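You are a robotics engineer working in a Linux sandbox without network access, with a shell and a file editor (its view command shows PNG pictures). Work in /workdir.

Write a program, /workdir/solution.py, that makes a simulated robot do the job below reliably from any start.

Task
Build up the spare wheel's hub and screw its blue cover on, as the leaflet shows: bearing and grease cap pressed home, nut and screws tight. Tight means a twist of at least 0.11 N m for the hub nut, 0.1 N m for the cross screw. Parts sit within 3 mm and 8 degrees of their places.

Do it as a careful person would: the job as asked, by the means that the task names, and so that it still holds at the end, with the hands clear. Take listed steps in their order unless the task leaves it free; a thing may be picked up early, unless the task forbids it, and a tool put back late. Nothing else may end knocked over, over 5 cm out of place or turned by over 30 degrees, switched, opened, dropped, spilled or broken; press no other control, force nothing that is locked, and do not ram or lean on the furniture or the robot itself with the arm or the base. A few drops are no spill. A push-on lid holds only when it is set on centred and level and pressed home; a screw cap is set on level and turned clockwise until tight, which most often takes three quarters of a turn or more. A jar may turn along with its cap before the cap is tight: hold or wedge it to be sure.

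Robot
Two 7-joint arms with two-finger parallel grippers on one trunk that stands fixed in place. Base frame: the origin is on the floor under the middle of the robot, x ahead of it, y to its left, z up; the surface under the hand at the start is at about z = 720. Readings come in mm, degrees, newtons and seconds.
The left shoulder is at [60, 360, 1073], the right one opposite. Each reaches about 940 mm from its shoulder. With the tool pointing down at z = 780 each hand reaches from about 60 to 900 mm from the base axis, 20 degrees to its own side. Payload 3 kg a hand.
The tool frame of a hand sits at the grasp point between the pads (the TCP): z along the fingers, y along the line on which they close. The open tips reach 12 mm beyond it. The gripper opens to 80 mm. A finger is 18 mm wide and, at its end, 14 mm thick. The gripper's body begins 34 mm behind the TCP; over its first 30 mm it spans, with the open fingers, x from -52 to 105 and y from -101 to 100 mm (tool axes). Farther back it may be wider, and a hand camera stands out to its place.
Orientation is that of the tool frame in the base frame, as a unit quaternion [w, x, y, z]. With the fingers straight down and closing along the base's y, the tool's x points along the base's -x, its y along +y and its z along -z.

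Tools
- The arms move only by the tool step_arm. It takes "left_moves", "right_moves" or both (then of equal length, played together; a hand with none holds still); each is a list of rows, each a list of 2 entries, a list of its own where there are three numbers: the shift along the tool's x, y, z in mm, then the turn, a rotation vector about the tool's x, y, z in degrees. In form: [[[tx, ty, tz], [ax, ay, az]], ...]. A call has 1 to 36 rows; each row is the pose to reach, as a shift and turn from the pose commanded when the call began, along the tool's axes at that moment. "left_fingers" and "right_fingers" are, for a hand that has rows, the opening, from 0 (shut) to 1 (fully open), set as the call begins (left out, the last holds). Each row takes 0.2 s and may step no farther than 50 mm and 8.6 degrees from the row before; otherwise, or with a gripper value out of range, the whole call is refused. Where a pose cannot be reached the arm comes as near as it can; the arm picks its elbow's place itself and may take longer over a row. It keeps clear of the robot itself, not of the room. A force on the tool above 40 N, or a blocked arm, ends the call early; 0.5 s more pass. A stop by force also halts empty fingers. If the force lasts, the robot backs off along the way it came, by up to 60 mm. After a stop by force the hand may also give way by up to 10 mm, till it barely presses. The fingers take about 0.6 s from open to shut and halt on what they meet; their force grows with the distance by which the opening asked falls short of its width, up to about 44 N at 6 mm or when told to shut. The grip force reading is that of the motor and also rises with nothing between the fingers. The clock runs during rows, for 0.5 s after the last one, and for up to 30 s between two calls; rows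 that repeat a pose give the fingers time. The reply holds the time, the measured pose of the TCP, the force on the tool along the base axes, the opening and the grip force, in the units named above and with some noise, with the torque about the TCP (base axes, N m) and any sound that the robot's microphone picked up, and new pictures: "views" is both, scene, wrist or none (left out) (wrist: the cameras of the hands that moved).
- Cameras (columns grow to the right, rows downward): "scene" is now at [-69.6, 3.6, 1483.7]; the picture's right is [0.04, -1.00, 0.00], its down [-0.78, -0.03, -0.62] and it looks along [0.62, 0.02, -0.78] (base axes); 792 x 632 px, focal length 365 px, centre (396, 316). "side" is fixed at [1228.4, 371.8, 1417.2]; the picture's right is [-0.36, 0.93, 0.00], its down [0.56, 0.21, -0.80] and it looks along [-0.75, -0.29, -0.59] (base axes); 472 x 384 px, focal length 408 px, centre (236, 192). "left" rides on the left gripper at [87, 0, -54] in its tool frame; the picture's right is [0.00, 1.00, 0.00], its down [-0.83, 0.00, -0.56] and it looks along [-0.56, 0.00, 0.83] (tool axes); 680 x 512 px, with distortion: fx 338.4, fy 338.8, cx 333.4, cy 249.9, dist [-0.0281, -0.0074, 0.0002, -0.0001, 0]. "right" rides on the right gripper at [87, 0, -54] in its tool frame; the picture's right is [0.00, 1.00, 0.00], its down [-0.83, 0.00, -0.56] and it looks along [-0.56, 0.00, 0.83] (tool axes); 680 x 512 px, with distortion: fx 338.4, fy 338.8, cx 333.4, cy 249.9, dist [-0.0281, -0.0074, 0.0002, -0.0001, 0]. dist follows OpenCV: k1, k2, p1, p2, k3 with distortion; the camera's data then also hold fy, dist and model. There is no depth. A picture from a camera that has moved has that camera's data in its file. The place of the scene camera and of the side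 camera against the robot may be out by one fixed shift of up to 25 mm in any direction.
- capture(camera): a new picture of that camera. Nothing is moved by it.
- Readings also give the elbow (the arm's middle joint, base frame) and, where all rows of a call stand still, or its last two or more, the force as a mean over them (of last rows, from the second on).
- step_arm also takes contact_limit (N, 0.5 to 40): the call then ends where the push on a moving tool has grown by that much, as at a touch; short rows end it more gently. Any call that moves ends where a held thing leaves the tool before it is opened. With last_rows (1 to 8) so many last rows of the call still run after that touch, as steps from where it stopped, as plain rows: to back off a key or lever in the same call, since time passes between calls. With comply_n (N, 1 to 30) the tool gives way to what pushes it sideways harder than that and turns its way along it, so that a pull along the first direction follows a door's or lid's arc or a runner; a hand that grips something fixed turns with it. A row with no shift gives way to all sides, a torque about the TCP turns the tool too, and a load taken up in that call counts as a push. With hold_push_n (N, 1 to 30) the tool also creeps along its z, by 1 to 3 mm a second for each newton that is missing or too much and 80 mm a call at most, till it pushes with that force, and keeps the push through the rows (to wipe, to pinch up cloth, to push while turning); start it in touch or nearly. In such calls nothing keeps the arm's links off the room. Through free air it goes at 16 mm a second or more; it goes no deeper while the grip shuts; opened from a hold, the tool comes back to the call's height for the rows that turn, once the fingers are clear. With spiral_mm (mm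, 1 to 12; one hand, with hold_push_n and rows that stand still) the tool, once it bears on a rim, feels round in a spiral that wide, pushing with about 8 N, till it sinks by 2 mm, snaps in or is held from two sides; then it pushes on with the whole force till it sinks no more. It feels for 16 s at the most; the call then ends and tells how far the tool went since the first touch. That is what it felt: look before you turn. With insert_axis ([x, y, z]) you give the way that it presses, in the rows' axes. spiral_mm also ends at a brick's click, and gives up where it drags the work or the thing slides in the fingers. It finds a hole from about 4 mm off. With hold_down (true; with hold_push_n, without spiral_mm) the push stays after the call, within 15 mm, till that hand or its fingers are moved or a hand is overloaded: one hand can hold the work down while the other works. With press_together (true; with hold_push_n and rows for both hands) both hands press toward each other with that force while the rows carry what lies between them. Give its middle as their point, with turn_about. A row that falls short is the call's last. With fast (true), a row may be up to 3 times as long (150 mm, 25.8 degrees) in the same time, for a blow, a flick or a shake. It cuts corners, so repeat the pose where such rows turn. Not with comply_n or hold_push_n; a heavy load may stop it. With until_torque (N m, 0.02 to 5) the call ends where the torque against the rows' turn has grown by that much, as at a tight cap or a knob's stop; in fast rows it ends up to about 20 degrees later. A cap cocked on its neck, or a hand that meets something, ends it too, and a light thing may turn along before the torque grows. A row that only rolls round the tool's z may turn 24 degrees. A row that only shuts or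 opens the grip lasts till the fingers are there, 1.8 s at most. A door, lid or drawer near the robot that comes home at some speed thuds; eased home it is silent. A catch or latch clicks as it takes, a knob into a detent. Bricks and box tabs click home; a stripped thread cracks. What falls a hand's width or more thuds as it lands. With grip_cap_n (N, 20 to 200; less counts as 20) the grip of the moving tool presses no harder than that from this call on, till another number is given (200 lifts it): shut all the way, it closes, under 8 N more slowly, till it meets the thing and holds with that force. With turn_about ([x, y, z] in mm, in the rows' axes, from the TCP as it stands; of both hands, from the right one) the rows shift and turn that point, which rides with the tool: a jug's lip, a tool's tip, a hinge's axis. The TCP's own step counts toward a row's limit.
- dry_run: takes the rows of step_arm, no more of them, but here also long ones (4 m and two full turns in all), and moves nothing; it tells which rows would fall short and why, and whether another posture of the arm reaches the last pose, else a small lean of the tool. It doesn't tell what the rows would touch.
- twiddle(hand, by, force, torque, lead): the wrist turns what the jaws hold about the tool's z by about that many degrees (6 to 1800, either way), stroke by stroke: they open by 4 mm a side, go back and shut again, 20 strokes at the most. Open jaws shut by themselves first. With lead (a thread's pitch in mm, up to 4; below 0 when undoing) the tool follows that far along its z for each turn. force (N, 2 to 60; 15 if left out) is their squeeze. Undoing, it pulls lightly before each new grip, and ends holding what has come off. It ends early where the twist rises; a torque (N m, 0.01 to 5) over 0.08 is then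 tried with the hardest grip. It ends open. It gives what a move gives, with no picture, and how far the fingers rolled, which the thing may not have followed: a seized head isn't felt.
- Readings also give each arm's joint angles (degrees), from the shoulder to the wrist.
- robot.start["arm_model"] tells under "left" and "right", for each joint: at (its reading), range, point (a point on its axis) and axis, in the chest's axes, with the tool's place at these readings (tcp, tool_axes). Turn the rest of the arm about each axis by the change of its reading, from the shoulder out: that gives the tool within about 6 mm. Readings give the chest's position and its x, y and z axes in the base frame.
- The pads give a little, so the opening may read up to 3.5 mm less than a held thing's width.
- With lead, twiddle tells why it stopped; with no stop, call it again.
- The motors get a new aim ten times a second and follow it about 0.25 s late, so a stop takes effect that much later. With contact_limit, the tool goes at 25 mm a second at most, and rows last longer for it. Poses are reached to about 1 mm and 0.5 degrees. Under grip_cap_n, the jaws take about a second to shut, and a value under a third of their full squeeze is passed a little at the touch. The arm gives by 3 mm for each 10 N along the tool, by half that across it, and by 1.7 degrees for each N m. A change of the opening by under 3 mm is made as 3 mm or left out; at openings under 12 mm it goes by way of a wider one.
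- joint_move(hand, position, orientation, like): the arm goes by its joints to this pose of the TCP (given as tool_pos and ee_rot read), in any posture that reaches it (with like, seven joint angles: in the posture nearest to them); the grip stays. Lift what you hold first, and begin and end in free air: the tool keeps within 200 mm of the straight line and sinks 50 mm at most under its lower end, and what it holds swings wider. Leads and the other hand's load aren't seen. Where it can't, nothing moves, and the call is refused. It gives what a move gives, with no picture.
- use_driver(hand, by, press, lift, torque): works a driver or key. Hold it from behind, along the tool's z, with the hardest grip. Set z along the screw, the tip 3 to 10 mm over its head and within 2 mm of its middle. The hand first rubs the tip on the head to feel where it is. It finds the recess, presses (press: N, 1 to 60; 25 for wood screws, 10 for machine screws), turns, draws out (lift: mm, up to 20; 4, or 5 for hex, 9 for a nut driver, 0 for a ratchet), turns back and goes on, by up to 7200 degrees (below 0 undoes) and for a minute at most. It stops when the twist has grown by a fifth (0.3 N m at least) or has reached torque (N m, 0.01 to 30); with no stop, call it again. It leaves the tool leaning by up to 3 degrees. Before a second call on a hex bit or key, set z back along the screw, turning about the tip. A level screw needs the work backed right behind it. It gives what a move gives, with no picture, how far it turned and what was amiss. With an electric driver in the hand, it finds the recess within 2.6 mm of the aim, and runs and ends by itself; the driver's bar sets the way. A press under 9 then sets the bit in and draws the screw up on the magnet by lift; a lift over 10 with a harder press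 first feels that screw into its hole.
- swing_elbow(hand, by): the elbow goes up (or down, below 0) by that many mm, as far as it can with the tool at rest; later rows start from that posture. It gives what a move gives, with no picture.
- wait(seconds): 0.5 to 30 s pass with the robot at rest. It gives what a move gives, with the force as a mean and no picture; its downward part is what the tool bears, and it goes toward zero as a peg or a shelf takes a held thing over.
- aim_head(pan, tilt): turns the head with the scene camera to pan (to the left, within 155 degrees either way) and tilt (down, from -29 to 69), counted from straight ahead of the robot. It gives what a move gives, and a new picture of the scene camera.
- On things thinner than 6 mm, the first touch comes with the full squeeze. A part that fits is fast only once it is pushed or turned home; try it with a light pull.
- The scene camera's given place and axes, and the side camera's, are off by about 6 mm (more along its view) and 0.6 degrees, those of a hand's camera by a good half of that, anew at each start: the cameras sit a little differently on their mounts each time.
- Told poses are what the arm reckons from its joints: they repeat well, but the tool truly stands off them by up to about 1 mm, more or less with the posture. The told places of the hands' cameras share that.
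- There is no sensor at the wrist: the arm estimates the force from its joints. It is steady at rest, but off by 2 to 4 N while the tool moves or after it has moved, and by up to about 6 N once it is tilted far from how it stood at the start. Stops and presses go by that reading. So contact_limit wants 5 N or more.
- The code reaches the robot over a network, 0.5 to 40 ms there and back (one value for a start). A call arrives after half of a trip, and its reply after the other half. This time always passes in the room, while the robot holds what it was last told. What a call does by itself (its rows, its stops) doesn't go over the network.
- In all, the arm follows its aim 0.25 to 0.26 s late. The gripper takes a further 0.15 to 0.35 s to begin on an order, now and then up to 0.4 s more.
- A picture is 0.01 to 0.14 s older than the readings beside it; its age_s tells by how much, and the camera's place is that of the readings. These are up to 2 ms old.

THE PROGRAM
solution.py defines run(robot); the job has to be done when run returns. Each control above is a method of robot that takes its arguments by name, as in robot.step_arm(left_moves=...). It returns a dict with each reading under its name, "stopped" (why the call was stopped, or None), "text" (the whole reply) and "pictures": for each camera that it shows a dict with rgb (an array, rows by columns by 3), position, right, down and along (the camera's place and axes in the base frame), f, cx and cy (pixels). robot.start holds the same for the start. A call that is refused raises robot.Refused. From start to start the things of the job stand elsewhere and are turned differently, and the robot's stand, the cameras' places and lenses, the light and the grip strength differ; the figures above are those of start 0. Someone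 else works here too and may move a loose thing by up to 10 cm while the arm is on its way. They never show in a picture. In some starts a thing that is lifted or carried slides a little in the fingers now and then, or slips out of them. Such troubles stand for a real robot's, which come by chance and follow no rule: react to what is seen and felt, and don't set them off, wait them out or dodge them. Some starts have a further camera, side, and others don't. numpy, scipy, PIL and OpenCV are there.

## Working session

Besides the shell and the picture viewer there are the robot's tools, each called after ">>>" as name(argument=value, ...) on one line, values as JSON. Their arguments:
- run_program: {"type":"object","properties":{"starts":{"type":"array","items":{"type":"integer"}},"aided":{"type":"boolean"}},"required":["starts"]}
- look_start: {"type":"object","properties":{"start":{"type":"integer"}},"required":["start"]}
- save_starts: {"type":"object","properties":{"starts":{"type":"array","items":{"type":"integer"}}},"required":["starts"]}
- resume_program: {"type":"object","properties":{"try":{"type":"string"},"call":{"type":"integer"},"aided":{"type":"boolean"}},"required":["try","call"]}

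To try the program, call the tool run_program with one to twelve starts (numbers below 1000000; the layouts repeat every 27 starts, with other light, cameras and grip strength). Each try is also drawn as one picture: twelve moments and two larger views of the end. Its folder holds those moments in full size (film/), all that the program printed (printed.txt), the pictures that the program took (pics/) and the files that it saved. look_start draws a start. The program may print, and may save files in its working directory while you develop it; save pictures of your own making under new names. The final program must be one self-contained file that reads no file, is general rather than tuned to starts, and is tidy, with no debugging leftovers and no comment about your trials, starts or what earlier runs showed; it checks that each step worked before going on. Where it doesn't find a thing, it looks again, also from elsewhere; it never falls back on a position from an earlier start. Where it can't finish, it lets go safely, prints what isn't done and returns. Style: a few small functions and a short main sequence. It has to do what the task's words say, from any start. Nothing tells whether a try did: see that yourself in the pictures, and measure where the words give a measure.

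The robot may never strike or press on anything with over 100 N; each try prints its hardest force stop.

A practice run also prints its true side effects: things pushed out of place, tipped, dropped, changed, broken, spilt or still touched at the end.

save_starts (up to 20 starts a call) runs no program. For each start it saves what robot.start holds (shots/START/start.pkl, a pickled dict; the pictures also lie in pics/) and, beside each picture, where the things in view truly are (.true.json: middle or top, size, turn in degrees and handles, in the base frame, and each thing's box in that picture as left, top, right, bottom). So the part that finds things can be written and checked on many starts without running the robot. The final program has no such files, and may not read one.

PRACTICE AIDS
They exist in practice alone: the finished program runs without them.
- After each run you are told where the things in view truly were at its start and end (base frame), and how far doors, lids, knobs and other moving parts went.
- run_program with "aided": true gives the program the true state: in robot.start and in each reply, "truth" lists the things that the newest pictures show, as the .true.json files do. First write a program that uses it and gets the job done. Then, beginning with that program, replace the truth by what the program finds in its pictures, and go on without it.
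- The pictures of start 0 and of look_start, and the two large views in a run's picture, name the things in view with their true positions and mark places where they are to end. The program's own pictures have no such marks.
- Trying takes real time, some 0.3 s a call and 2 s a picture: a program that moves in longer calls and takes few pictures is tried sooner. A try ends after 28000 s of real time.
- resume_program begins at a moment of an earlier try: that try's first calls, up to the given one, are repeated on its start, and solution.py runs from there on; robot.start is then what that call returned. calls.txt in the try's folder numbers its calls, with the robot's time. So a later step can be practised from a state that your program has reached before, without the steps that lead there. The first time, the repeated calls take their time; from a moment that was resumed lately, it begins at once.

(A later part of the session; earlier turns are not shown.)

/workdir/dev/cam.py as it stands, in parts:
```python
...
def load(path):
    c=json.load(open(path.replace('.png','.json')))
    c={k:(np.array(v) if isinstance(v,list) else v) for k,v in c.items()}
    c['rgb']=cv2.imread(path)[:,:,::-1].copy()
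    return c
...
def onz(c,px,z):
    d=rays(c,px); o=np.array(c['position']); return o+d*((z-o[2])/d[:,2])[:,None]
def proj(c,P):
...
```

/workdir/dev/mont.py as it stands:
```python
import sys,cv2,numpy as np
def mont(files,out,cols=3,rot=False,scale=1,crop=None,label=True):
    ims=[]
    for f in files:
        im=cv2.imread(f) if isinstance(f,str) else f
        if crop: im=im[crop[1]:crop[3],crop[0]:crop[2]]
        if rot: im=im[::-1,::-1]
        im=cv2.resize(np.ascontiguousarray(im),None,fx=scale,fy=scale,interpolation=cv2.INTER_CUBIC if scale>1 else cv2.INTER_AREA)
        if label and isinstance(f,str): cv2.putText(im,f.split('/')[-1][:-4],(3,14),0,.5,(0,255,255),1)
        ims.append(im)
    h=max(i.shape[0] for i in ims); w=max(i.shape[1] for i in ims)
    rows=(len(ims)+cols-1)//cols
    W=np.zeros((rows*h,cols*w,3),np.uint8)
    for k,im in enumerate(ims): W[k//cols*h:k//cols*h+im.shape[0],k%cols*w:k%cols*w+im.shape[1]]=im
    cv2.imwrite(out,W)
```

```bash
cd /workdir; d=$(ls -d runs/* | tail -1); ls $d . ; python3 -c "
import sys,glob; sys.path.insert(0,'dev')
from mont import *
f=sorted(glob.glob('$d/pics/*left.png'))[1:]
mont(f,'v/a.png',4,True,.62)
"
```

```text
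.:
dev
pics
runs
shots
solution.py
start0
tbl.py
v

runs/007_start0:
calls.txt
data.pkl
film
film.png
pics
printed.txt
solution.py
```

View /workdir/v/a.png

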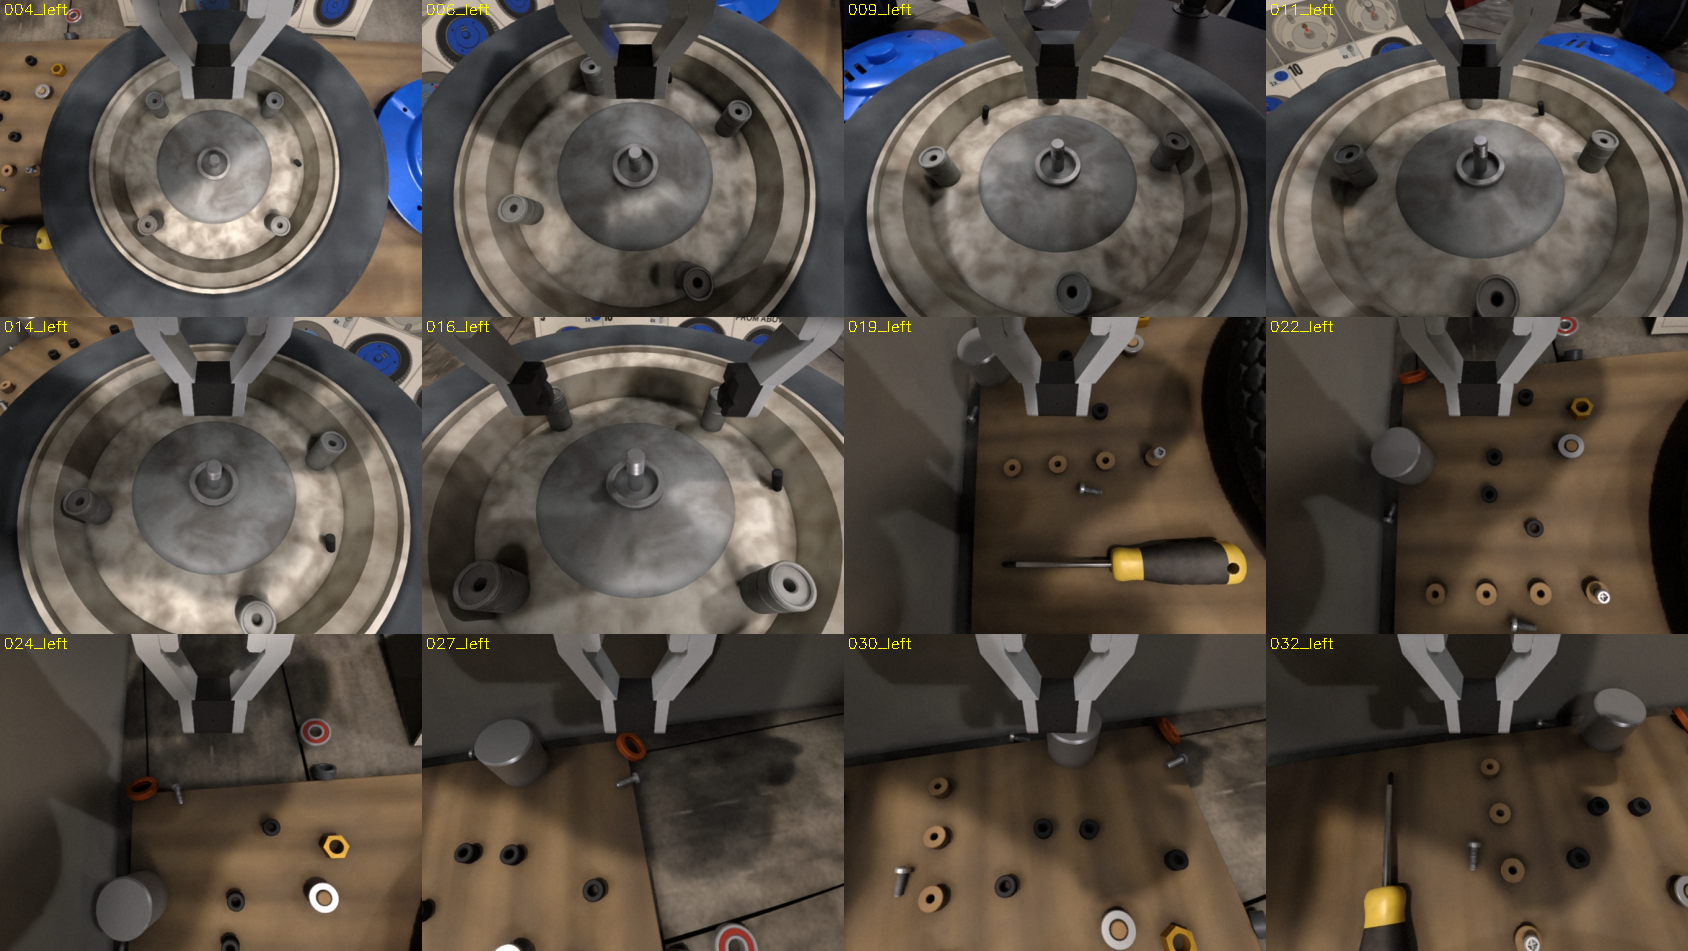

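>>> run_program(starts=[1,4,6,20,22], aided=true)

```text
start 1: the program ran to its end; ended at 28 s after 28 calls; force stops 0; side effects: none; picture: runs/008_start1/film.png
truly, at the start (base frame, mm): spacer middle [622.0, 405.0, 737.0], turned -90.0 degrees; dust seal middle [646.0, 473.0, 735.0], turned -31.0 degrees; axle washer middle [562.0, 345.0, 743.0], turned -90.0 degrees; rubber bush middle [491.0, 503.0, 737.0], turned 35.0 degrees; rubber bush middle [379.0, 534.0, 725.0], turned -73.0 degrees; rubber bush middle [522.0, 307.0, 737.0], turned -91.0 degrees; rubber bush middle [719.0, 329.0, 725.0], turned 108.0 degrees; blue cover middle [452.0, -300.0, 772.0], turned -90.0 degrees; ball bearing middle [623.0, 317.0, 737.0], turned 79.0 degrees; hub nut middle [562.0, 405.0, 737.0], turned -90.0 degrees; grease cap middle [397.0, 433.0, 751.0], turned 9.0 degrees; cross screw middle [523.0, 473.0, 736.0], turned -157.0 degrees; cross screw middle [568.0, 537.0, 731.0], turned 61.0 degrees; cross screw middle [432.0, 386.0, 743.0], turned -90.0 degrees; cross screw middle [432.0, 339.0, 743.0], turned -90.0 degrees; spare wheel middle [437.0, 65.0, 779.0], turned -90.0 degrees
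truly, at the end (base frame, mm): spacer middle [622.0, 405.0, 737.0], turned -90.0 degrees; dust seal middle [646.0, 473.0, 735.0], turned -31.0 degrees; axle washer middle [562.0, 345.0, 743.0], turned -90.0 degrees; rubber bush middle [491.0, 503.0, 737.0], turned 35.0 degrees; rubber bush middle [379.0, 534.0, 725.0], turned -73.0 degrees; rubber bush middle [522.0, 307.0, 737.0], turned -91.0 degrees; rubber bush middle [719.0, 329.0, 725.0], turned 108.0 degrees; blue cover middle [452.0, -300.0, 772.0], turned -90.0 degrees; ball bearing middle [623.0, 317.0, 737.0], turned 79.0 degrees; hub nut middle [562.0, 405.0, 737.0], turned -90.0 degrees; grease cap middle [397.0, 433.0, 751.0], turned 9.0 degrees; cross screw middle [523.0, 473.0, 736.0], turned -157.0 degrees; cross screw middle [568.0, 537.0, 731.0], turned 61.0 degrees; cross screw middle [432.0, 386.0, 743.0], turned -90.0 degrees; cross screw middle [432.0, 339.0, 743.0], turned -90.0 degrees; cross screwdriver middle [337.0, 390.0, 747.0], turned 90.0 degrees
wheel [ 16.5   9.5  16.4 120.5  11.3  72.2  27.5] [-0.2 -0.4 -0.7]
wheel [ 19.1  10.6  21.4 130.7 -14.   53.3 -19.7] [-0.8  0.4  0.3]
wheel [   8.2    6.3   26.5  140.4   -4.7   34.1 -101.5] [-0.3 -0.3 -0.7]
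wheel [ 13.5   1.3  23.5 150.2   1.6  23.7 -14.4] [ 0.6  0.1 -0. ]
wheel [ 16.4   7.4  19.8 138.5  10.6  39.2  58. ] [-0.7 -0.5 -0.2]
wheel [ 18.3   9.7  19.2 142.   -6.9  29.1  42.9] [-0.1 -0.7 -0.1]
parts [ -4.2   4.5  -1.1 146.2 -12.5  51.1   2.8] [-0.3  0.7  0.4]
parts [ -3.3  20.4  -0.4 122.  -10.6  59.6   1.8] [-0.2 -0.2 -0.5]
parts [-2.6 38.2 -0.2 91.9 -9.2 71.9  0.2] [ 0.2 -0.2  0. ]
parts [ -5.1  30.8  -5.3 110.   17.8  44.3  57.2] [-0.2 -0.8 -0.5]
parts [ -5.8  14.6  -5.9 137.1  19.8  33.7  51.5] [ 1.1 -0.3  0.2]
parts [ -7.4   0.2  -7.4 158.6  20.7  26.8  46.4] [ 0.7 -0.5  0.4]

start 4: the program ran to its end; ended at 34 s after 28 calls; force stops 0; side effects: none; picture: runs/008_start4/film.png
truly, at the start (base frame, mm): spacer middle [792.0, 399.0, 725.0], turned -159.0 degrees; dust seal middle [773.0, 460.0, 732.0], turned 166.0 degrees; axle washer middle [662.0, 345.0, 743.0], turned -90.0 degrees; rubber bush middle [674.0, 533.0, 725.0], turned -135.0 degrees; rubber bush middle [511.0, 451.0, 737.0], turned -127.0 degrees; rubber bush middle [587.0, 386.0, 737.0], turned -90.0 degrees; rubber bush middle [664.0, 403.0, 737.0], turned -69.0 degrees; blue cover middle [552.0, -300.0, 772.0], turned -90.0 degrees; ball bearing middle [722.0, 345.0, 737.0], turned -90.0 degrees; hub nut middle [816.0, 394.0, 725.0], turned 120.0 degrees; grease cap middle [665.0, 464.0, 751.0], turned 53.0 degrees; cross screw middle [525.0, 529.0, 730.0], turned 71.0 degrees; cross screw middle [539.0, 531.0, 724.0], turned 95.0 degrees; cross screw middle [483.0, 403.0, 736.0], turned -177.0 degrees; cross screw middle [532.0, 339.0, 743.0], turned -90.0 degrees; spare wheel middle [537.0, 65.0, 779.0], turned -90.0 degrees
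truly, at the end (base frame, mm): spacer middle [792.0, 399.0, 725.0], turned -159.0 degrees; dust seal middle [773.0, 460.0, 732.0], turned 166.0 degrees; axle washer middle [662.0, 345.0, 743.0], turned -90.0 degrees; rubber bush middle [674.0, 533.0, 725.0], turned -135.0 degrees; rubber bush middle [511.0, 451.0, 737.0], turned -127.0 degrees; rubber bush middle [587.0, 386.0, 737.0], turned -90.0 degrees; rubber bush middle [664.0, 403.0, 737.0], turned -69.0 degrees; blue cover middle [552.0, -300.0, 772.0], turned -90.0 degrees; ball bearing middle [722.0, 345.0, 737.0], turned -90.0 degrees; hub nut middle [816.0, 394.0, 725.0], turned 120.0 degrees; grease cap middle [665.0, 464.0, 751.0], turned 53.0 degrees; cross screw middle [525.0, 529.0, 730.0], turned 71.0 degrees; cross screw middle [539.0, 531.0, 724.0], turned 95.0 degrees; cross screw middle [483.0, 403.0, 736.0], turned -177.0 degrees; cross screw middle [532.0, 339.0, 743.0], turned -90.0 degrees; cross screwdriver middle [437.0, 390.0, 747.0], turned 90.0 degrees
wheel [19.9 23.2  8.3 99.9  8.5 79.6 24.8] [0.2 1.1 0.7]
wheel [ 20.9  22.1  14.3 113.3 -16.4  58.8 -24.9] [-0.4 -0.  -0.4]
wheel [   3.4   19.1   26.1  122.8  -13.2   40.5 -101.7] [ 0.6  1.  -0. ]
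wheel [ 15.   12.8  15.1 134.2  -3.4  28.7 -17.5] [ 0.7  0.7 -0.4]
wheel [ 23.3  18.7   6.9 120.8   9.   46.1  53.3] [ 0.3 -0.2  0.5]
wheel [ 24.3  19.7   7.4 125.6  -4.4  35.1  35.1] [-0.2  0.2 -0.3]
parts [  2.7  18.1  -6.7 126.   -8.6  58.1   0.5] [ 0.1 -0.2 -0.8]
parts [ 3.8 35.1 -7.8 97.8 -5.1 69.1 -2.1] [-0.4  0.4 -0.4]
parts [ 1.2 62.5 -6.7 48.7 -3.1 90.7 -3.9] [-0.5 -0.   0. ]
parts [  0.3  46.9 -12.3  82.1  22.   56.9  58.5] [ 0.7 -0.1  0.7]
parts [  2.5  27.3 -13.3 116.6  23.3  42.3  52.4] [ 0.1 -0.3  0.4]
parts [  2.9  12.7 -14.7 140.7  23.3  32.9  48. ] [ 0.2  0.5 -0.6]

start 6: the program ran to its end; ended at 28 s after 28 calls; force stops 0; side effects: none; picture: runs/008_start6/film.png
truly, at the start (base frame, mm): spacer middle [622.0, 313.0, 737.0], turned 132.0 degrees; dust seal middle [439.0, 510.0, 735.0], turned 147.0 degrees; axle washer middle [562.0, 345.0, 743.0], turned -90.0 degrees; rubber bush middle [492.0, 541.0, 728.0], turned -140.0 degrees; rubber bush middle [628.0, 538.0, 728.0], turned 179.0 degrees; rubber bush middle [701.0, 334.0, 728.0], turned -58.0 degrees; rubber bush middle [714.0, 364.0, 725.0], turned 174.0 degrees; blue cover middle [452.0, -300.0, 772.0], turned -90.0 degrees; ball bearing middle [559.0, 408.0, 737.0], turned 178.0 degrees; hub nut middle [720.0, 404.0, 725.0], turned -37.0 degrees; grease cap middle [554.0, 475.0, 751.0], turned -90.0 degrees; cross screw middle [470.0, 447.0, 736.0], turned 103.0 degrees; cross screw middle [375.0, 456.0, 736.0], turned -2.0 degrees; cross screw middle [432.0, 386.0, 743.0], turned -90.0 degrees; cross screw middle [432.0, 339.0, 743.0], turned -90.0 degrees; spare wheel middle [437.0, 65.0, 779.0], turned -90.0 degrees
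truly, at the end (base frame, mm): spacer middle [622.0, 313.0, 737.0], turned 132.0 degrees; dust seal middle [439.0, 510.0, 735.0], turned 147.0 degrees; axle washer middle [562.0, 345.0, 743.0], turned -90.0 degrees; rubber bush middle [492.0, 541.0, 728.0], turned -140.0 degrees; rubber bush middle [628.0, 538.0, 728.0], turned 179.0 degrees; rubber bush middle [701.0, 334.0, 728.0], turned -58.0 degrees; rubber bush middle [714.0, 364.0, 725.0], turned 174.0 degrees; blue cover middle [452.0, -300.0, 772.0], turned -90.0 degrees; ball bearing middle [559.0, 408.0, 737.0], turned 178.0 degrees; hub nut middle [720.0, 404.0, 725.0], turned -37.0 degrees; grease cap middle [554.0, 475.0, 751.0], turned -90.0 degrees; cross screw middle [470.0, 447.0, 736.0], turned 103.0 degrees; cross screw middle [375.0, 456.0, 736.0], turned -2.0 degrees; cross screw middle [432.0, 386.0, 743.0], turned -90.0 degrees; cross screw middle [432.0, 339.0, 743.0], turned -90.0 degrees; cross screwdriver middle [337.0, 390.0, 747.0], turned 90.0 degrees
wheel [ 26.4   9.2   6.2 120.4  12.4  72.4  26.5] [ 0.1 -0.1 -0.6]
wheel [ 28.7  10.3  11.8 130.5 -12.   53.2 -21.2] [ 0.5 -0.  -0. ]
wheel [  18.5    5.7   16.3  140.3   -2.8   34.3 -103.1] [0.2 0.3 0.1]
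wheel [ 22.7   1.3  14.5 150.1   1.9  23.9 -14.4] [ 0.6 -0.1 -0. ]
wheel [ 24.3   7.   11.8 138.5  12.4  39.1  56.3] [0.6 0.1 0.3]
wheel [ 25.7   9.4  12.1 142.1  -3.5  28.8  40.6] [ 0.2 -0.2 -0.7]
parts [  6.2   4.6 -11.4 146.3 -11.3  50.8   2.1] [-0.7  0.5  0. ]
parts [  5.7  20.7  -9.7 122.1  -6.9  59.1  -0.8] [0.5 0.1 0. ]
parts [ 4.  38.4 -8.3 92.2 -4.2 71.2 -2.8] [0.3 0.6 0.4]
parts [  2.1  31.5 -13.  109.6  23.1  45.4  53.8] [ 0.8  0.2 -0.2]
parts [  2.8  15.  -14.2 137.1  23.8  34.   48.7] [ 0.1  0.2 -0.6]
parts [  1.7   0.3 -16.6 158.5  20.5  27.   46.5] [ 0.9 -0.1  0. ]

start 20: the program ran to its end; ended at 33 s after 28 calls; force stops 0; side effects: none; picture: runs/008_start20/film.png
truly, at the start (base frame, mm): spacer middle [722.0, 405.0, 737.0], turned -90.0 degrees; dust seal middle [772.0, 528.0, 730.0], turned -178.0 degrees; axle washer middle [662.0, 345.0, 743.0], turned -90.0 degrees; rubber bush middle [724.0, 535.0, 728.0], turned 0.0 degrees; rubber bush middle [485.0, 534.0, 728.0], turned -1.0 degrees; rubber bush middle [820.0, 330.0, 725.0], turned 112.0 degrees; rubber bush middle [658.0, 384.0, 737.0], turned 100.0 degrees; blue cover middle [552.0, -300.0, 772.0], turned -90.0 degrees; ball bearing middle [722.0, 345.0, 737.0], turned -90.0 degrees; hub nut middle [807.0, 401.0, 725.0], turned -28.0 degrees; grease cap middle [725.0, 468.0, 751.0], turned -101.0 degrees; cross screw middle [518.0, 533.0, 724.0], turned 106.0 degrees; cross screw middle [479.0, 420.0, 736.0], turned 73.0 degrees; cross screw middle [532.0, 386.0, 743.0], turned -90.0 degrees; cross screw middle [537.0, 312.0, 736.0], turned -51.0 degrees; spare wheel middle [537.0, 65.0, 779.0], turned -90.0 degrees
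truly, at the end (base frame, mm): spacer middle [722.0, 405.0, 737.0], turned -90.0 degrees; dust seal middle [772.0, 528.0, 730.0], turned -178.0 degrees; axle washer middle [662.0, 345.0, 743.0], turned -90.0 degrees; rubber bush middle [724.0, 535.0, 728.0], turned 0.0 degrees; rubber bush middle [485.0, 534.0, 728.0], turned -1.0 degrees; rubber bush middle [820.0, 330.0, 725.0], turned 112.0 degrees; rubber bush middle [658.0, 384.0, 737.0], turned 100.0 degrees; blue cover middle [552.0, -300.0, 772.0], turned -90.0 degrees; ball bearing middle [722.0, 345.0, 737.0], turned -90.0 degrees; hub nut middle [807.0, 401.0, 725.0], turned -28.0 degrees; grease cap middle [725.0, 468.0, 751.0], turned -101.0 degrees; cross screw middle [518.0, 533.0, 724.0], turned 106.0 degrees; cross screw middle [479.0, 420.0, 736.0], turned 73.0 degrees; cross screw middle [532.0, 386.0, 743.0], turned -90.0 degrees; cross screw middle [537.0, 312.0, 736.0], turned -51.0 degrees; cross screwdriver middle [437.0, 390.0, 747.0], turned 90.0 degrees
wheel [  5.8  24.7  24.6 100.3   2.4  78.8  29.6] [-0.3  0.9  0.8]
wheel [  6.8  24.6  29.6 112.7 -23.7  60.8 -20. ] [ 0.6 -0.3 -0.6]
wheel [-14.3  23.9  44.4 122.1 -24.6  42.9 -94.2] [ 0.3 -0.1  0.3]
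wheel [ -1.3  14.5  30.8 133.8 -11.3  29.7 -11.6] [ 0.   0.1 -0.5]
wheel [  7.9  20.   22.6 121.    1.3  45.6  58.7] [-0.3 -0.4  0.1]
wheel [  9.5  21.1  22.  125.4 -13.3  35.7  41.1] [ 0.1  0.1 -0.3]
parts [-12.6  18.2   8.7 125.9 -13.9  58.8   4.5] [ 0.2 -0.2 -0.2]
parts [ -9.6  35.2   7.9  97.5 -14.1  70.2   3.8] [ 0.2 -0.9 -0.9]
parts [ -5.   62.6   6.1  48.5 -13.7  91.3  -0.1] [-0.   0.1 -0.3]
parts [-11.   46.3   2.3  82.4   9.6  55.2  65. ] [ 0.4  0.3 -0.8]
parts [-12.9  26.9   2.6 116.7  12.8  40.9  59.3] [ 1.3 -0.9 -0.6]
parts [-15.3  12.2   2.7 141.   16.9  31.9  52.7] [ 0.5  0.1 -0.4]

start 22: the program ran to its end; ended at 33 s after 28 calls; force stops 0; side effects: none; picture: runs/008_start22/film.png
truly, at the start (base frame, mm): spacer middle [772.0, 405.0, 737.0], turned -90.0 degrees; dust seal middle [807.0, 452.0, 735.0], turned -179.0 degrees; axle washer middle [712.0, 345.0, 743.0], turned -90.0 degrees; rubber bush middle [671.0, 417.0, 737.0], turned -180.0 degrees; rubber bush middle [748.0, 523.0, 737.0], turned 136.0 degrees; rubber bush middle [736.0, 310.0, 737.0], turned -96.0 degrees; rubber bush middle [773.0, 345.0, 737.0], turned -110.0 degrees; blue cover middle [602.0, -300.0, 772.0], turned -90.0 degrees; ball bearing middle [825.0, 357.0, 733.0], turned 125.0 degrees; hub nut middle [712.0, 405.0, 737.0], turned -90.0 degrees; grease cap middle [693.0, 516.0, 751.0], turned 83.0 degrees; cross screw middle [595.0, 523.0, 735.0], turned 88.0 degrees; cross screw middle [609.0, 426.0, 736.0], turned 159.0 degrees; cross screw middle [582.0, 386.0, 743.0], turned -90.0 degrees; cross screw middle [582.0, 339.0, 743.0], turned -90.0 degrees; cross screwdriver middle [487.0, 390.0, 747.0], turned 90.0 degrees
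truly, at the end (base frame, mm): spacer middle [772.0, 405.0, 737.0], turned -90.0 degrees; dust seal middle [807.0, 452.0, 735.0], turned -179.0 degrees; axle washer middle [712.0, 345.0, 743.0], turned -90.0 degrees; rubber bush middle [671.0, 417.0, 737.0], turned -180.0 degrees; rubber bush middle [748.0, 523.0, 737.0], turned 136.0 degrees; rubber bush middle [736.0, 310.0, 737.0], turned -96.0 degrees; rubber bush middle [773.0, 345.0, 737.0], turned -110.0 degrees; blue cover middle [602.0, -300.0, 772.0], turned -90.0 degrees; ball bearing middle [825.0, 357.0, 733.0], turned 125.0 degrees; hub nut middle [712.0, 405.0, 737.0], turned -90.0 degrees; grease cap middle [693.0, 516.0, 751.0], turned 83.0 degrees; cross screw middle [595.0, 523.0, 735.0], turned 88.0 degrees; cross screw middle [609.0, 426.0, 736.0], turned 159.0 degrees; cross screw middle [582.0, 386.0, 743.0], turned -90.0 degrees; cross screw middle [582.0, 339.0, 743.0], turned -90.0 degrees; cross screwdriver middle [487.0, 390.0, 747.0], turned 90.0 degrees
wheel [ 8.8 33.  21.  86.9  0.4 84.3 28.9] [ 0.1 -0.4 -0.8]
wheel [  8.6  30.4  26.5 102.8 -24.8  64.2 -22.9] [0.4 0.1 1.3]
wheel [-12.   30.8  41.9 111.8 -27.7  47.8 -95.2] [ 0.  -0.2  0.1]
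wheel [  0.2  20.4  27.5 124.9 -13.4  32.7 -13. ] [ 0.1 -0.3 -0.3]
wheel [ 12.2  25.7  16.2 111.1   2.2  49.6  56.2] [-0.3  0.4 -0.1]
wheel [ 11.7  26.5  18.1 115.8 -12.4  39.5  37.4] [ 0.7 -0.1  0.9]
parts [ -9.6  24.5   6.5 115.4 -13.3  62.4   3.7] [ 0.2 -0.9  0.4]
parts [ -7.   43.5   5.7  82.6 -13.   76.1   1.8] [0.2 1.  0.8]
parts [ -2.5  74.4   2.4  26.7 -11.  100.4  -3. ] [-36.1  -0.4   0.1]
parts [-7.2 48.9 -2.4 77.5 13.6 57.6 63.5] [-34.9  -0.2   1.1]
parts [ -7.8  28.6  -2.6 113.6  16.2  42.3  57.5] [-34.7  -0.4  -0.2]
parts [ -9.2  13.8  -2.8 138.5  19.2  32.6  51.6] [-34.9   0.2  -0.3]
```

```bash
cd /workdir; ls -d runs/*; python3 -c "
import sys,glob; sys.path.insert(0,'dev')
from mont import *
f=[]
for d in sorted(glob.glob('runs/008*')): f+=sorted(glob.glob(d+'/pics/*left.png'))[7:10]
mont(f,'v/a.png',3,True,.8,crop=(140,0,680,512))
"
```

```text
runs/003_start0
runs/004_start0
runs/005_start0
runs/007_start0
runs/008_start1
runs/008_start20
runs/008_start22
runs/008_start4
runs/008_start6
```

```bash
cd /workdir; python3 -c "
import sys,glob; sys.path.insert(0,'dev')
from mont import *
f=[]
for d in ['runs/008_start4','runs/008_start6','runs/008_start20']: f+=sorted(glob.glob(d+'/pics/*left.png'))[7:10]
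mont(f,'v/a.png',3,True,1,crop=(140,0,680,400))
"
```

```text
(no output)
```

View /workdir/v/a.png

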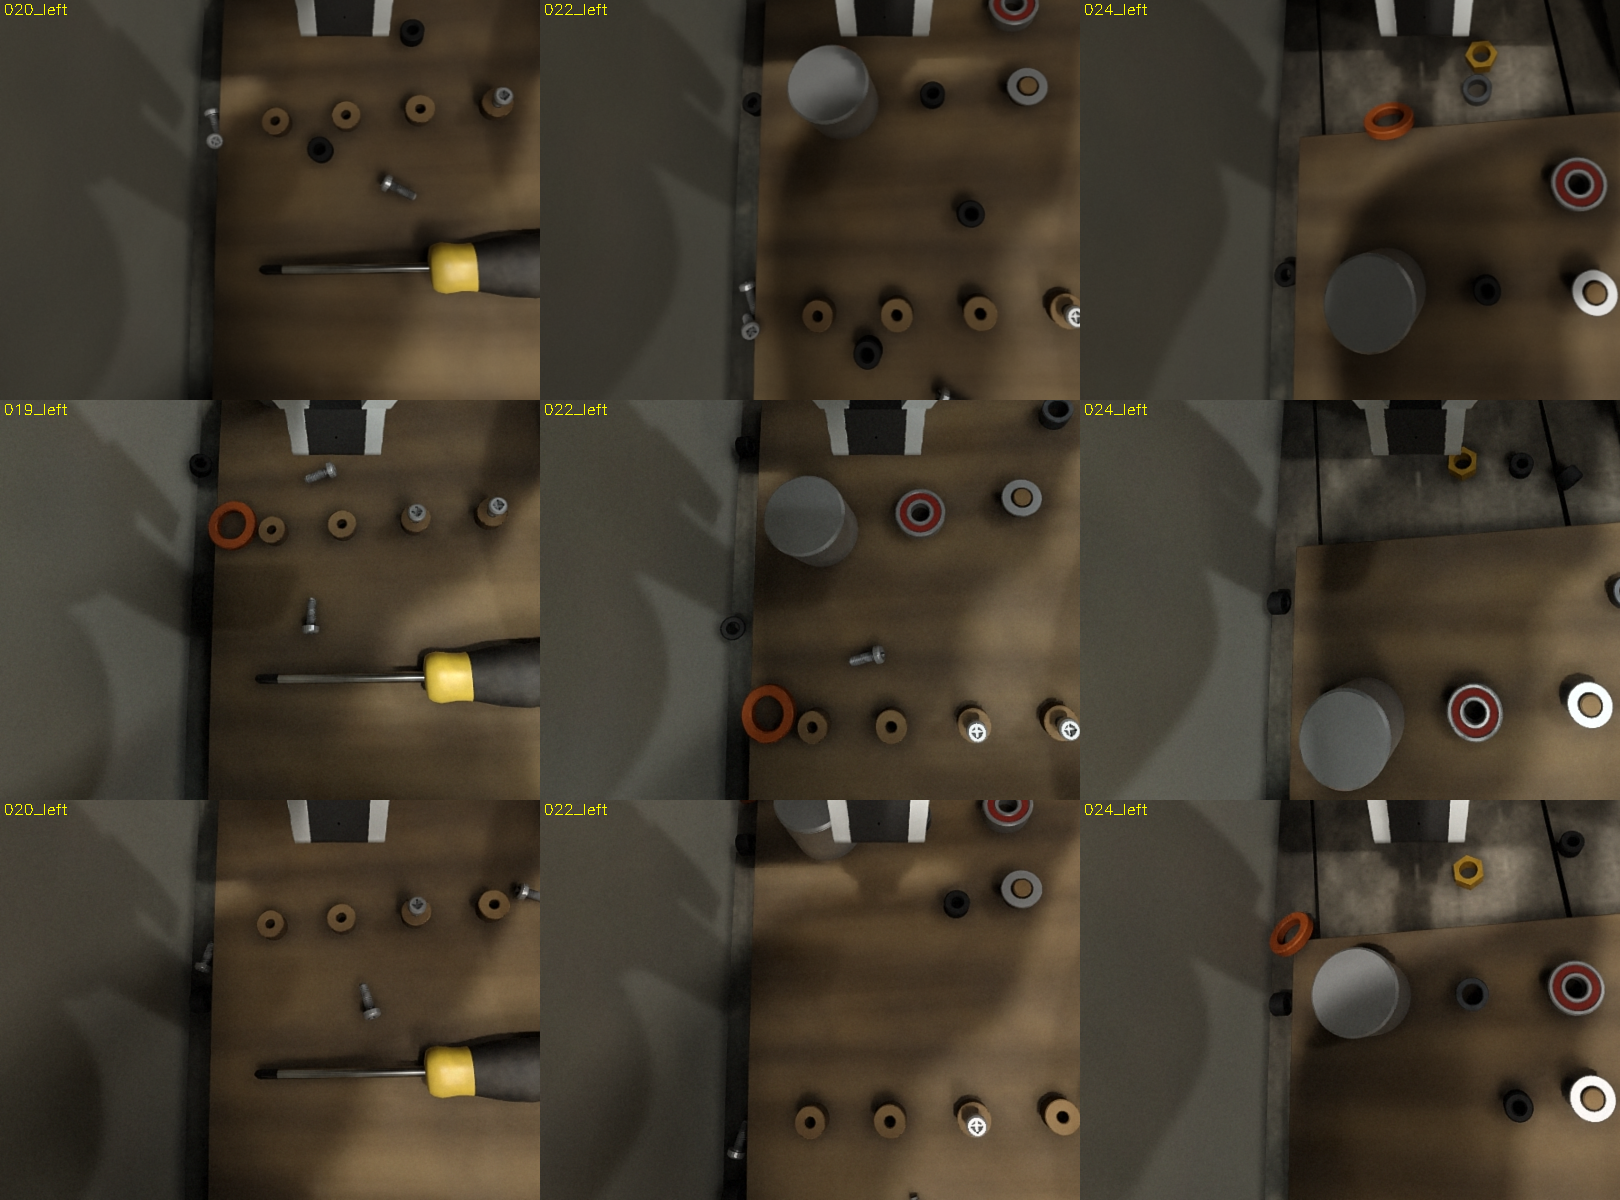

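```bash
cd /workdir; cat > dev/fit0.py <<'E'
import numpy as np, cv2, pickle, glob
from scipy.spatial.transform import Rotation as Rot
np.set_printoptions(suppress=True,precision=2,linewidth=200)
class View:
    def __init__(s,pic):
        s.pic=pic
        s.rgb=pic['rgb']; s.img=cv2.GaussianBlur(np.log(pic['rgb'].astype(np.float32)+12),(0,0),.7)
        s.f=np.array([pic['f'],pic.get('fy',pic['f'])]); s.c=np.array([pic['cx'],pic['cy']]); s.k=np.array(pic.get('dist',np.zeros(5)),float)
        s.R0=Rot.from_matrix(np.array([pic['right'],pic['down'],pic['along']])).as_matrix(); s.C0=np.array(pic['position'],float); s.mount(np.zeros(6))
    def mount(s,m):
        s.C=s.C0+m[:3]@s.R0; s.R=Rot.from_rotvec(m[3:6],degrees=True).as_matrix()@s.R0; s.fs=1+m[6]/100 if len(m)>6 else 1
    def project(s,P):
        q=(P-s.C)@s.R.T; u=q[...,:2]/q[...,2:]; r2=(u*u).sum(-1,keepdims=True); k=s.k
        x,y=u[...,:1],u[...,1:]
        t=np.concatenate([2*k[2]*x*y+k[3]*(r2+2*x*x),k[2]*(r2+2*y*y)+2*k[3]*x*y],-1)
        return (u*(1+r2*(k[0]+r2*(k[1]+r2*k[4])))+t)*s.f*s.fs+s.c
    def sample(s,px):
        px=px.astype(np.float32); return cv2.remap(s.img,px[...,0],px[...,1],cv2.INTER_LINEAR,borderMode=cv2.BORDER_REPLICATE)
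    def edges(s,P,T,reach):
        p=s.project(P); t=s.project(P+.1*T)-p; t/=np.linalg.norm(t,axis=1,keepdims=True); n=t[:,::-1]*[1,-1]
        o=np.arange(-reach-1,reach+1.01,.5)
        prof=sum(s.sample(p[:,None]+n[:,None]*o[:,None]+t[:,None]*a) for a in (-1.2,0,1.2))/3
        g=np.linalg.norm(prof[:,2:]-prof[:,:-2],axis=2); o=o[1:-1]
        pk=(g[:,1:-1]>=g[:,2:])&(g[:,1:-1]>=g[:,:-2])
        i=(np.sqrt(g[:,1:-1])*pk*np.exp(-.5*(o[1:-1]/reach)**2)).argmax(1)+1; j=np.arange(len(p))
        a,b,c=g[j,i-1],g[j,i],g[j,i+1]
        d=o[i]+.25*np.clip((a-c)/(a-2*b+c-1e-9),-2,2)
        w=np.clip(b/.15,0,1)*pk[j,i-1]*(p>4).all(1)*(p<np.array(s.img.shape[1::-1])-5).all(1)
        return p+n*d[:,None],n,w
def circle(c,r,n):
    a=np.arange(n)*2*np.pi/n; u=np.c_[np.cos(a),np.sin(a),0*a]
    return np.array(c)+r*u,np.c_[-u[:,1],u[:,0],0*a]
def solve(views,model,x,prior,reaches,mask=None):
    "model(x,i)->P,T and sets the view's mount"
    x0=x.copy()
    for reach in reaches:
        tg=[]
        for i,v in enumerate(views):
            P,T=model(x,i); e,n,w=v.edges(P,T,reach)
            if mask: w=w*mask(v,i,e)
            tg.append((e,n,w))
        def res(x): return np.concatenate([((v.project(model(x,i)[0])-e)*n).sum(1) for i,(v,(e,n,w)) in enumerate(zip(views,tg))])
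        W=np.concatenate([t[2] for t in tg]); r=res(x)
        J=np.stack([(res(x+d)-r)/1e-3 for d in np.eye(len(x))*1e-3],1); dx=np.zeros(len(x))
        for _ in range(6):
            w=W/(1+((r+J@dx)/(.2*reach))**2)
            dx=np.linalg.solve(J.T@(J*w[:,None])+np.diag(1/prior**2),-J.T@(w*r)-(x-x0)/prior**2)
        x=x+dx
    r=res(x); return x,r,W
def fingermask(v,op):
    m=np.zeros(v.img.shape[:2],np.uint8)
    Ct=np.array([[0,1,0],[-.8266,0,-.5627],[-.5627,0,.8266]])
    for sg in (1,-1):
        pts=np.array([[x,sg*(op/2+y),z] for x in (-12,12) for y,z in ((-3,15),(17,15),(-3,-10),(30,-30),(5,-40),(30,-40))])
        q=(pts-[87,0,-54])@Ct.T; px=q[:,:2]/q[:,2:]*v.f+v.c
        cv2.fillConvexPoly(m,cv2.convexHull(px.astype(np.int32)),1)
    return m
def draw(v,P,s=2,col=(0,255,0),im=None):
    if im is None: im=cv2.resize(v.rgb[:,:,::-1],None,fx=s,fy=s,interpolation=cv2.INTER_CUBIC)
    for p in v.project(P): cv2.circle(im,tuple(((p+.5)*s-.5).round().astype(int)),0 if s<3 else 1,col,-1)
    return im
E
cat > dev/w1.py <<'E'
import sys; sys.path.insert(0,'dev')
from fit0 import *
from mont import mont
for run in sorted(glob.glob('runs/00[78]*')):
    D=pickle.load(open(run+'/data.pkl','rb')); log=[l for l in D['log'] if l['tag']=='wheel']
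    V=[View(l['pic']) for l in log]; M=[fingermask(v,l['op']) for v,l in zip(V,log)]
    def mask(v,i,e):
        e=e.round().astype(int); return 1-M[i][e[:,1].clip(0,511),e[:,0].clip(0,679)]
    def model(x,i):
        V[i].mount(x[:7]); c=np.r_[x[7:9],0]; g=x[10:]
        L=[circle(c+[0,0,g[1]],g[0],120),circle(c+[0,0,g[3]],g[2],120),circle(c+[0,0,g[5]],g[4],120)]
        for k in range(4):
            a=np.radians(45+90*k+x[9]); L.append(circle(c+[g[6]*np.cos(a),g[6]*np.sin(a),g[7]],g[8],16))
        return np.concatenate([l[0] for l in L]),np.concatenate([l[1] for l in L])
    x=np.r_[np.zeros(7),D['w'][:2],0, 75,786, 124,811, 141,824, 103,816,3]
    prior=np.r_[3,3,3,.4,.4,.4,.001,5,5,3,np.ones(9)*3]
    p1=prior.copy(); p1[10:]=.01; 
    x,r,W=solve(V,model,x,np.r_[p1[:10],2,2,.01,.01,.01,.01,.01,.01,.01],[12,12,8],lambda v,i,e:mask(v,i,e)*(np.arange(len(e))<120))
    print(run,x-np.r_[np.zeros(7),D['w'][:2],np.zeros(10)])
    x,r,W=solve(V,model,x,prior,[8,6,5,4,3,2,2],mask)
    print('   ',x-np.r_[np.zeros(7),D['w'][:2],np.zeros(10)],np.median(abs(r[W>.5])).round(2))
    if '007' in run: mont([draw(v,model(x,i)[0],1) for i,v in enumerate(V)],'v/a.png',3,True)
E
python3 dev/w1.py
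```

```text
runs/007_start0 [ -0.83   0.68   4.19   0.28  -0.06   0.36  -0.     0.47  -0.03   0.    75.73 778.43 124.   811.   141.   824.   103.   816.     3.  ]
    [ -0.7    0.6    4.     0.28  -0.03   0.47   0.     0.48  -0.01  -0.07  75.87 778.22 123.81 809.22 138.94 822.99 103.95 815.25   2.96] 0.18
runs/008_start1 [ -2.69  -3.03  -2.99   0.21  -0.31   0.2   -0.     0.25   0.21   0.    75.53 779.56 124.   811.   141.   824.   103.   816.     3.  ]
    [ -2.51  -2.5   -4.27   0.13  -0.28   0.33   0.     0.29   0.27   0.82  75.88 779.97 123.81 811.01 138.84 824.64 103.92 811.33   2.95] 0.16
runs/008_start20 [ -2.45  -2.14  -1.82  -0.18  -0.39  -0.07  -0.     1.24   0.79   0.    75.61 778.14 124.   811.   141.   824.   103.   816.     3.  ]
    [ -2.38  -2.35  -2.21  -0.16  -0.35  -0.1   -0.     1.26   0.78  -0.58  75.87 777.8  123.8  808.79 138.87 822.48 102.28 817.78   2.94] 0.18
runs/008_start22 [  0.76  -0.84   0.77   0.32   0.22   0.16  -0.     0.37   0.69   0.    75.52 778.05 124.   811.   141.   824.   103.   816.     3.  ]
    [  0.92  -0.57   0.12   0.26   0.27   0.23   0.     0.39   0.69  -0.44  75.74 778.09 123.56 809.09 138.64 822.84 101.97 817.36   2.95] 0.25
runs/008_start4 [ -0.61  -5.13  -3.87   0.09  -0.22  -0.08   0.     0.21   0.09   0.    75.63 778.29 124.   811.   141.   824.   103.   816.     3.  ]
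    [ -0.63  -5.13  -3.79   0.06  -0.21   0.03   0.     0.23   0.07  -0.85  75.69 778.07 123.59 808.92 138.68 822.64 102.19 816.69   2.96] 0.18
runs/008_start6 [ -3.16   0.52  -4.22  -0.04  -0.18   0.19  -0.     0.6    0.29   0.    75.72 777.53 124.   811.   141.   824.   103.   816.     3.  ]
    [ -2.96   0.58  -5.13  -0.08  -0.12   0.27   0.     0.59   0.26  -0.21  76.13 777.31 124.24 808.46 139.4  822.19 104.75 816.33   2.78] 0.19
```

View /workdir/v/a.png

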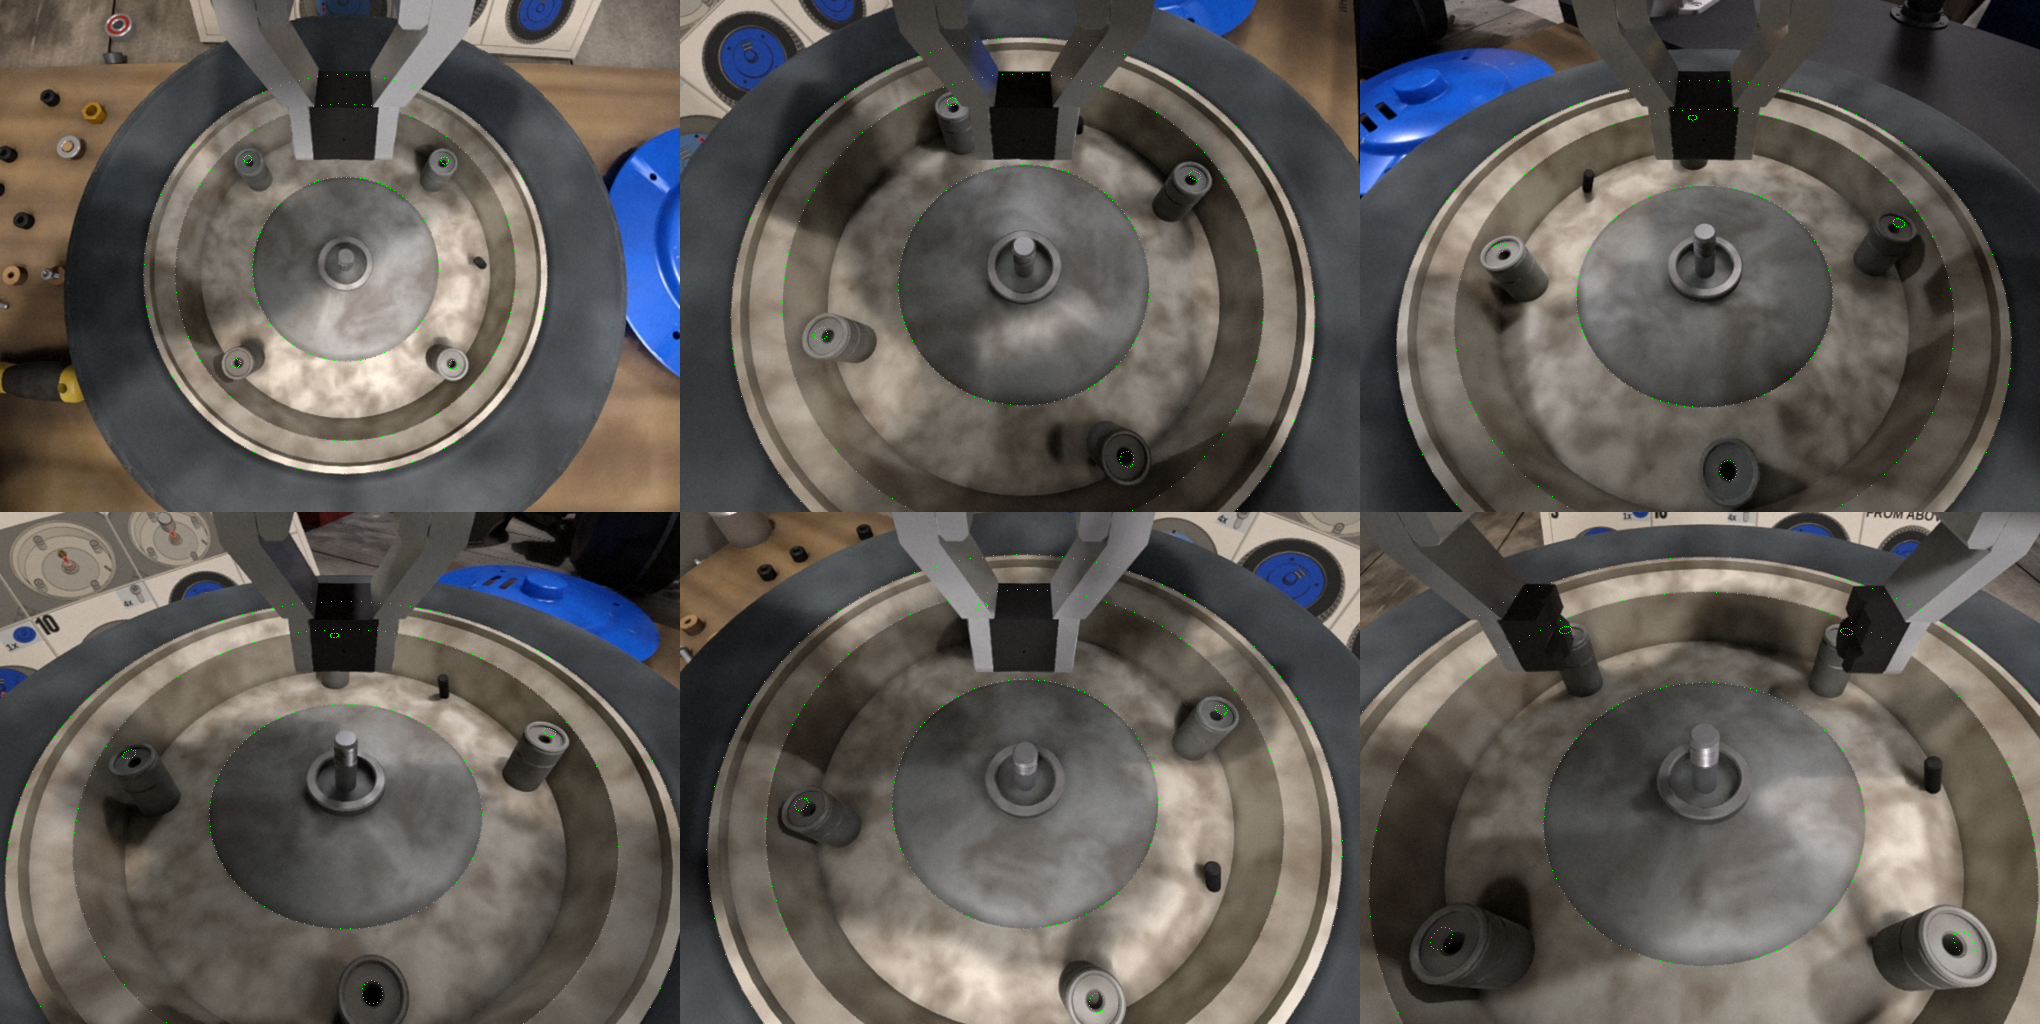

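```bash
cd /workdir; cat > dev/w2.py <<'E'
import sys; sys.path.insert(0,'dev')
from fit0 import *
from mont import mont
out={}
for run in sorted(glob.glob('runs/00[78]*')):
    D=pickle.load(open(run+'/data.pkl','rb')); log=[l for l in D['log'] if l['tag']=='wheel']
    V=[View(l['pic']) for l in log]; M=[fingermask(v,l['op']) for v,l in zip(V,log)]
    def mask(v,i,e):
        e=e.round().astype(int); return 1-M[i][e[:,1].clip(0,511),e[:,0].clip(0,679)]
    def cat(L): return np.concatenate([l[0] for l in L]),np.concatenate([l[1] for l in L])
    def model(x,i):
        V[i].mount(x[:6]); c=x[6:9]
        return cat([circle(c,75.8,120),circle(c+[0,0,31],123.8,120),circle(c+[0,0,44.7],138.9,120)])
    x=np.r_[np.zeros(6),D['w'][:2],778.3]; prior=np.r_[3,3,3,.4,.4,.4,5,5,3]
    x,r,W=solve(V,model,x,prior,[12,12,8],lambda v,i,e:mask(v,i,e)*(np.arange(len(e))<120))
    x,r,W=solve(V,model,x,prior,[5,3,2,2],mask); c=x[6:9]
    print(run,x-np.r_[np.zeros(6),D['w']],np.median(abs(r[W>.5])).round(2))
    out[run]=x
    for v in V: v.mount(x[:6])
    def posts(g,i): return cat([circle(c+[g[0]*np.cos(a),g[0]*np.sin(a),g[1]],g[2],16) for a in np.radians(45+g[3]+90*np.arange(4))])
    g,r,W=solve(V,posts,np.array([104,33.,3,0]),np.array([3,3,1,2.]),[3,3,2,2],mask); print('  hole',g,end='')
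    g2,r,W=solve(V,posts,np.array([g[0],g[1]+2,11,g[3]]),np.array([.01,3,1,.01]),[3,2,1.5,1.5],mask); print('  top',g2[1:3],end='')
    g3,r,W=solve(V,posts,np.array([g[0],g2[1],8.6,g[3]]),np.array([.01,.01,1,.01]),[1.5,1.5,1],mask); print('  cup',g3[2:3],end='')
    ring=lambda g,i: circle(c+[0,0,g[0]],g[1],60)
    res=[]
    for z,rr in ((7,21.5),(7,16.3),(33,6)):
        h,r,W=solve(V,ring,np.array([z,rr*1.]),np.array([3,1.]),[3,3,2,2,1.5],mask); print(' ',h,end=''); res.append(h)
    print()
    if 'start4' in run:
        ims=[]
        for i in (1,3,5):
            P=np.concatenate([ring(h,0)[0] for h in res]+[posts(q,0)[0] for q in (g,g2,g3)])
            im=draw(V[i],P,4)
            for t in (c+[0,0,15],c+[-73,-73,25] if i!=3 else c+[73,73,25]):
                p=(V[i].project(t)*4).astype(int); ims.append(np.pad(im,((300,300),(300,300),(0,0)))[p[1]+50:p[1]+550,p[0]+75:p[0]+525])
        mont(ims,'v/a.png',3,True)
pickle.dump(out,open('dev/cal.pkl','wb'))
E
python3 dev/w2.py
```

```text
runs/007_start0 [ -0.72   0.76   4.02   0.25  -0.03   0.47   0.48  -0.01 778.28] 0.18
  hole [103.91  31.28   2.87   0.12]  top [33.95 10.96]  cup [8.46]  [ 9.34 21.57]  [ 9.69 16.51]  [33.27  6.13]
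runs/008_start1 [ -2.51  -2.44  -4.25   0.11  -0.27   0.3    0.29   0.27 779.95] 0.16
  hole [103.91  31.39   2.95   0.8 ]  top [33.9  10.99]  cup [8.43]  [ 9.56 21.58]  [ 9.76 16.37]  [33.43  6.33]
runs/008_start20 [ -2.37  -2.14  -2.27  -0.2   -0.35  -0.1    1.26   0.77 777.87] 0.16
  hole [103.92  31.25   2.92   0.09]  top [33.85 10.97]  cup [8.48]  [ 9.33 21.55]  [ 9.77 16.4 ]  [33.27  6.3 ]
runs/008_start22 [  0.88  -0.46  -0.1    0.23   0.27   0.22   0.38   0.69 778.03] 0.24
  hole [103.96  31.34   2.84   0.15]  top [33.81 10.98]  cup [8.46]  [ 9.38 21.62]  [ 9.78 16.43]  [35.06  6.33]
runs/008_start4 [ -0.65  -5.21  -4.06   0.07  -0.22   0.03   0.23   0.07 777.91] 0.17
  hole [103.91  31.34   2.88  -0.16]  top [33.89 10.97]  cup [9.02]  [ 9.3  21.51]  [ 9.88 16.5 ]  [34.91  6.28]
runs/008_start6 [ -2.95   0.74  -4.54  -0.09  -0.12   0.24   0.61   0.26 777.54] 0.2
  hole [103.87  31.42   2.93  -0.  ]  top [33.9  10.96]  cup [8.33]  [ 9.36 21.49]  [ 9.94 16.53]  [33.56  6.31]
```

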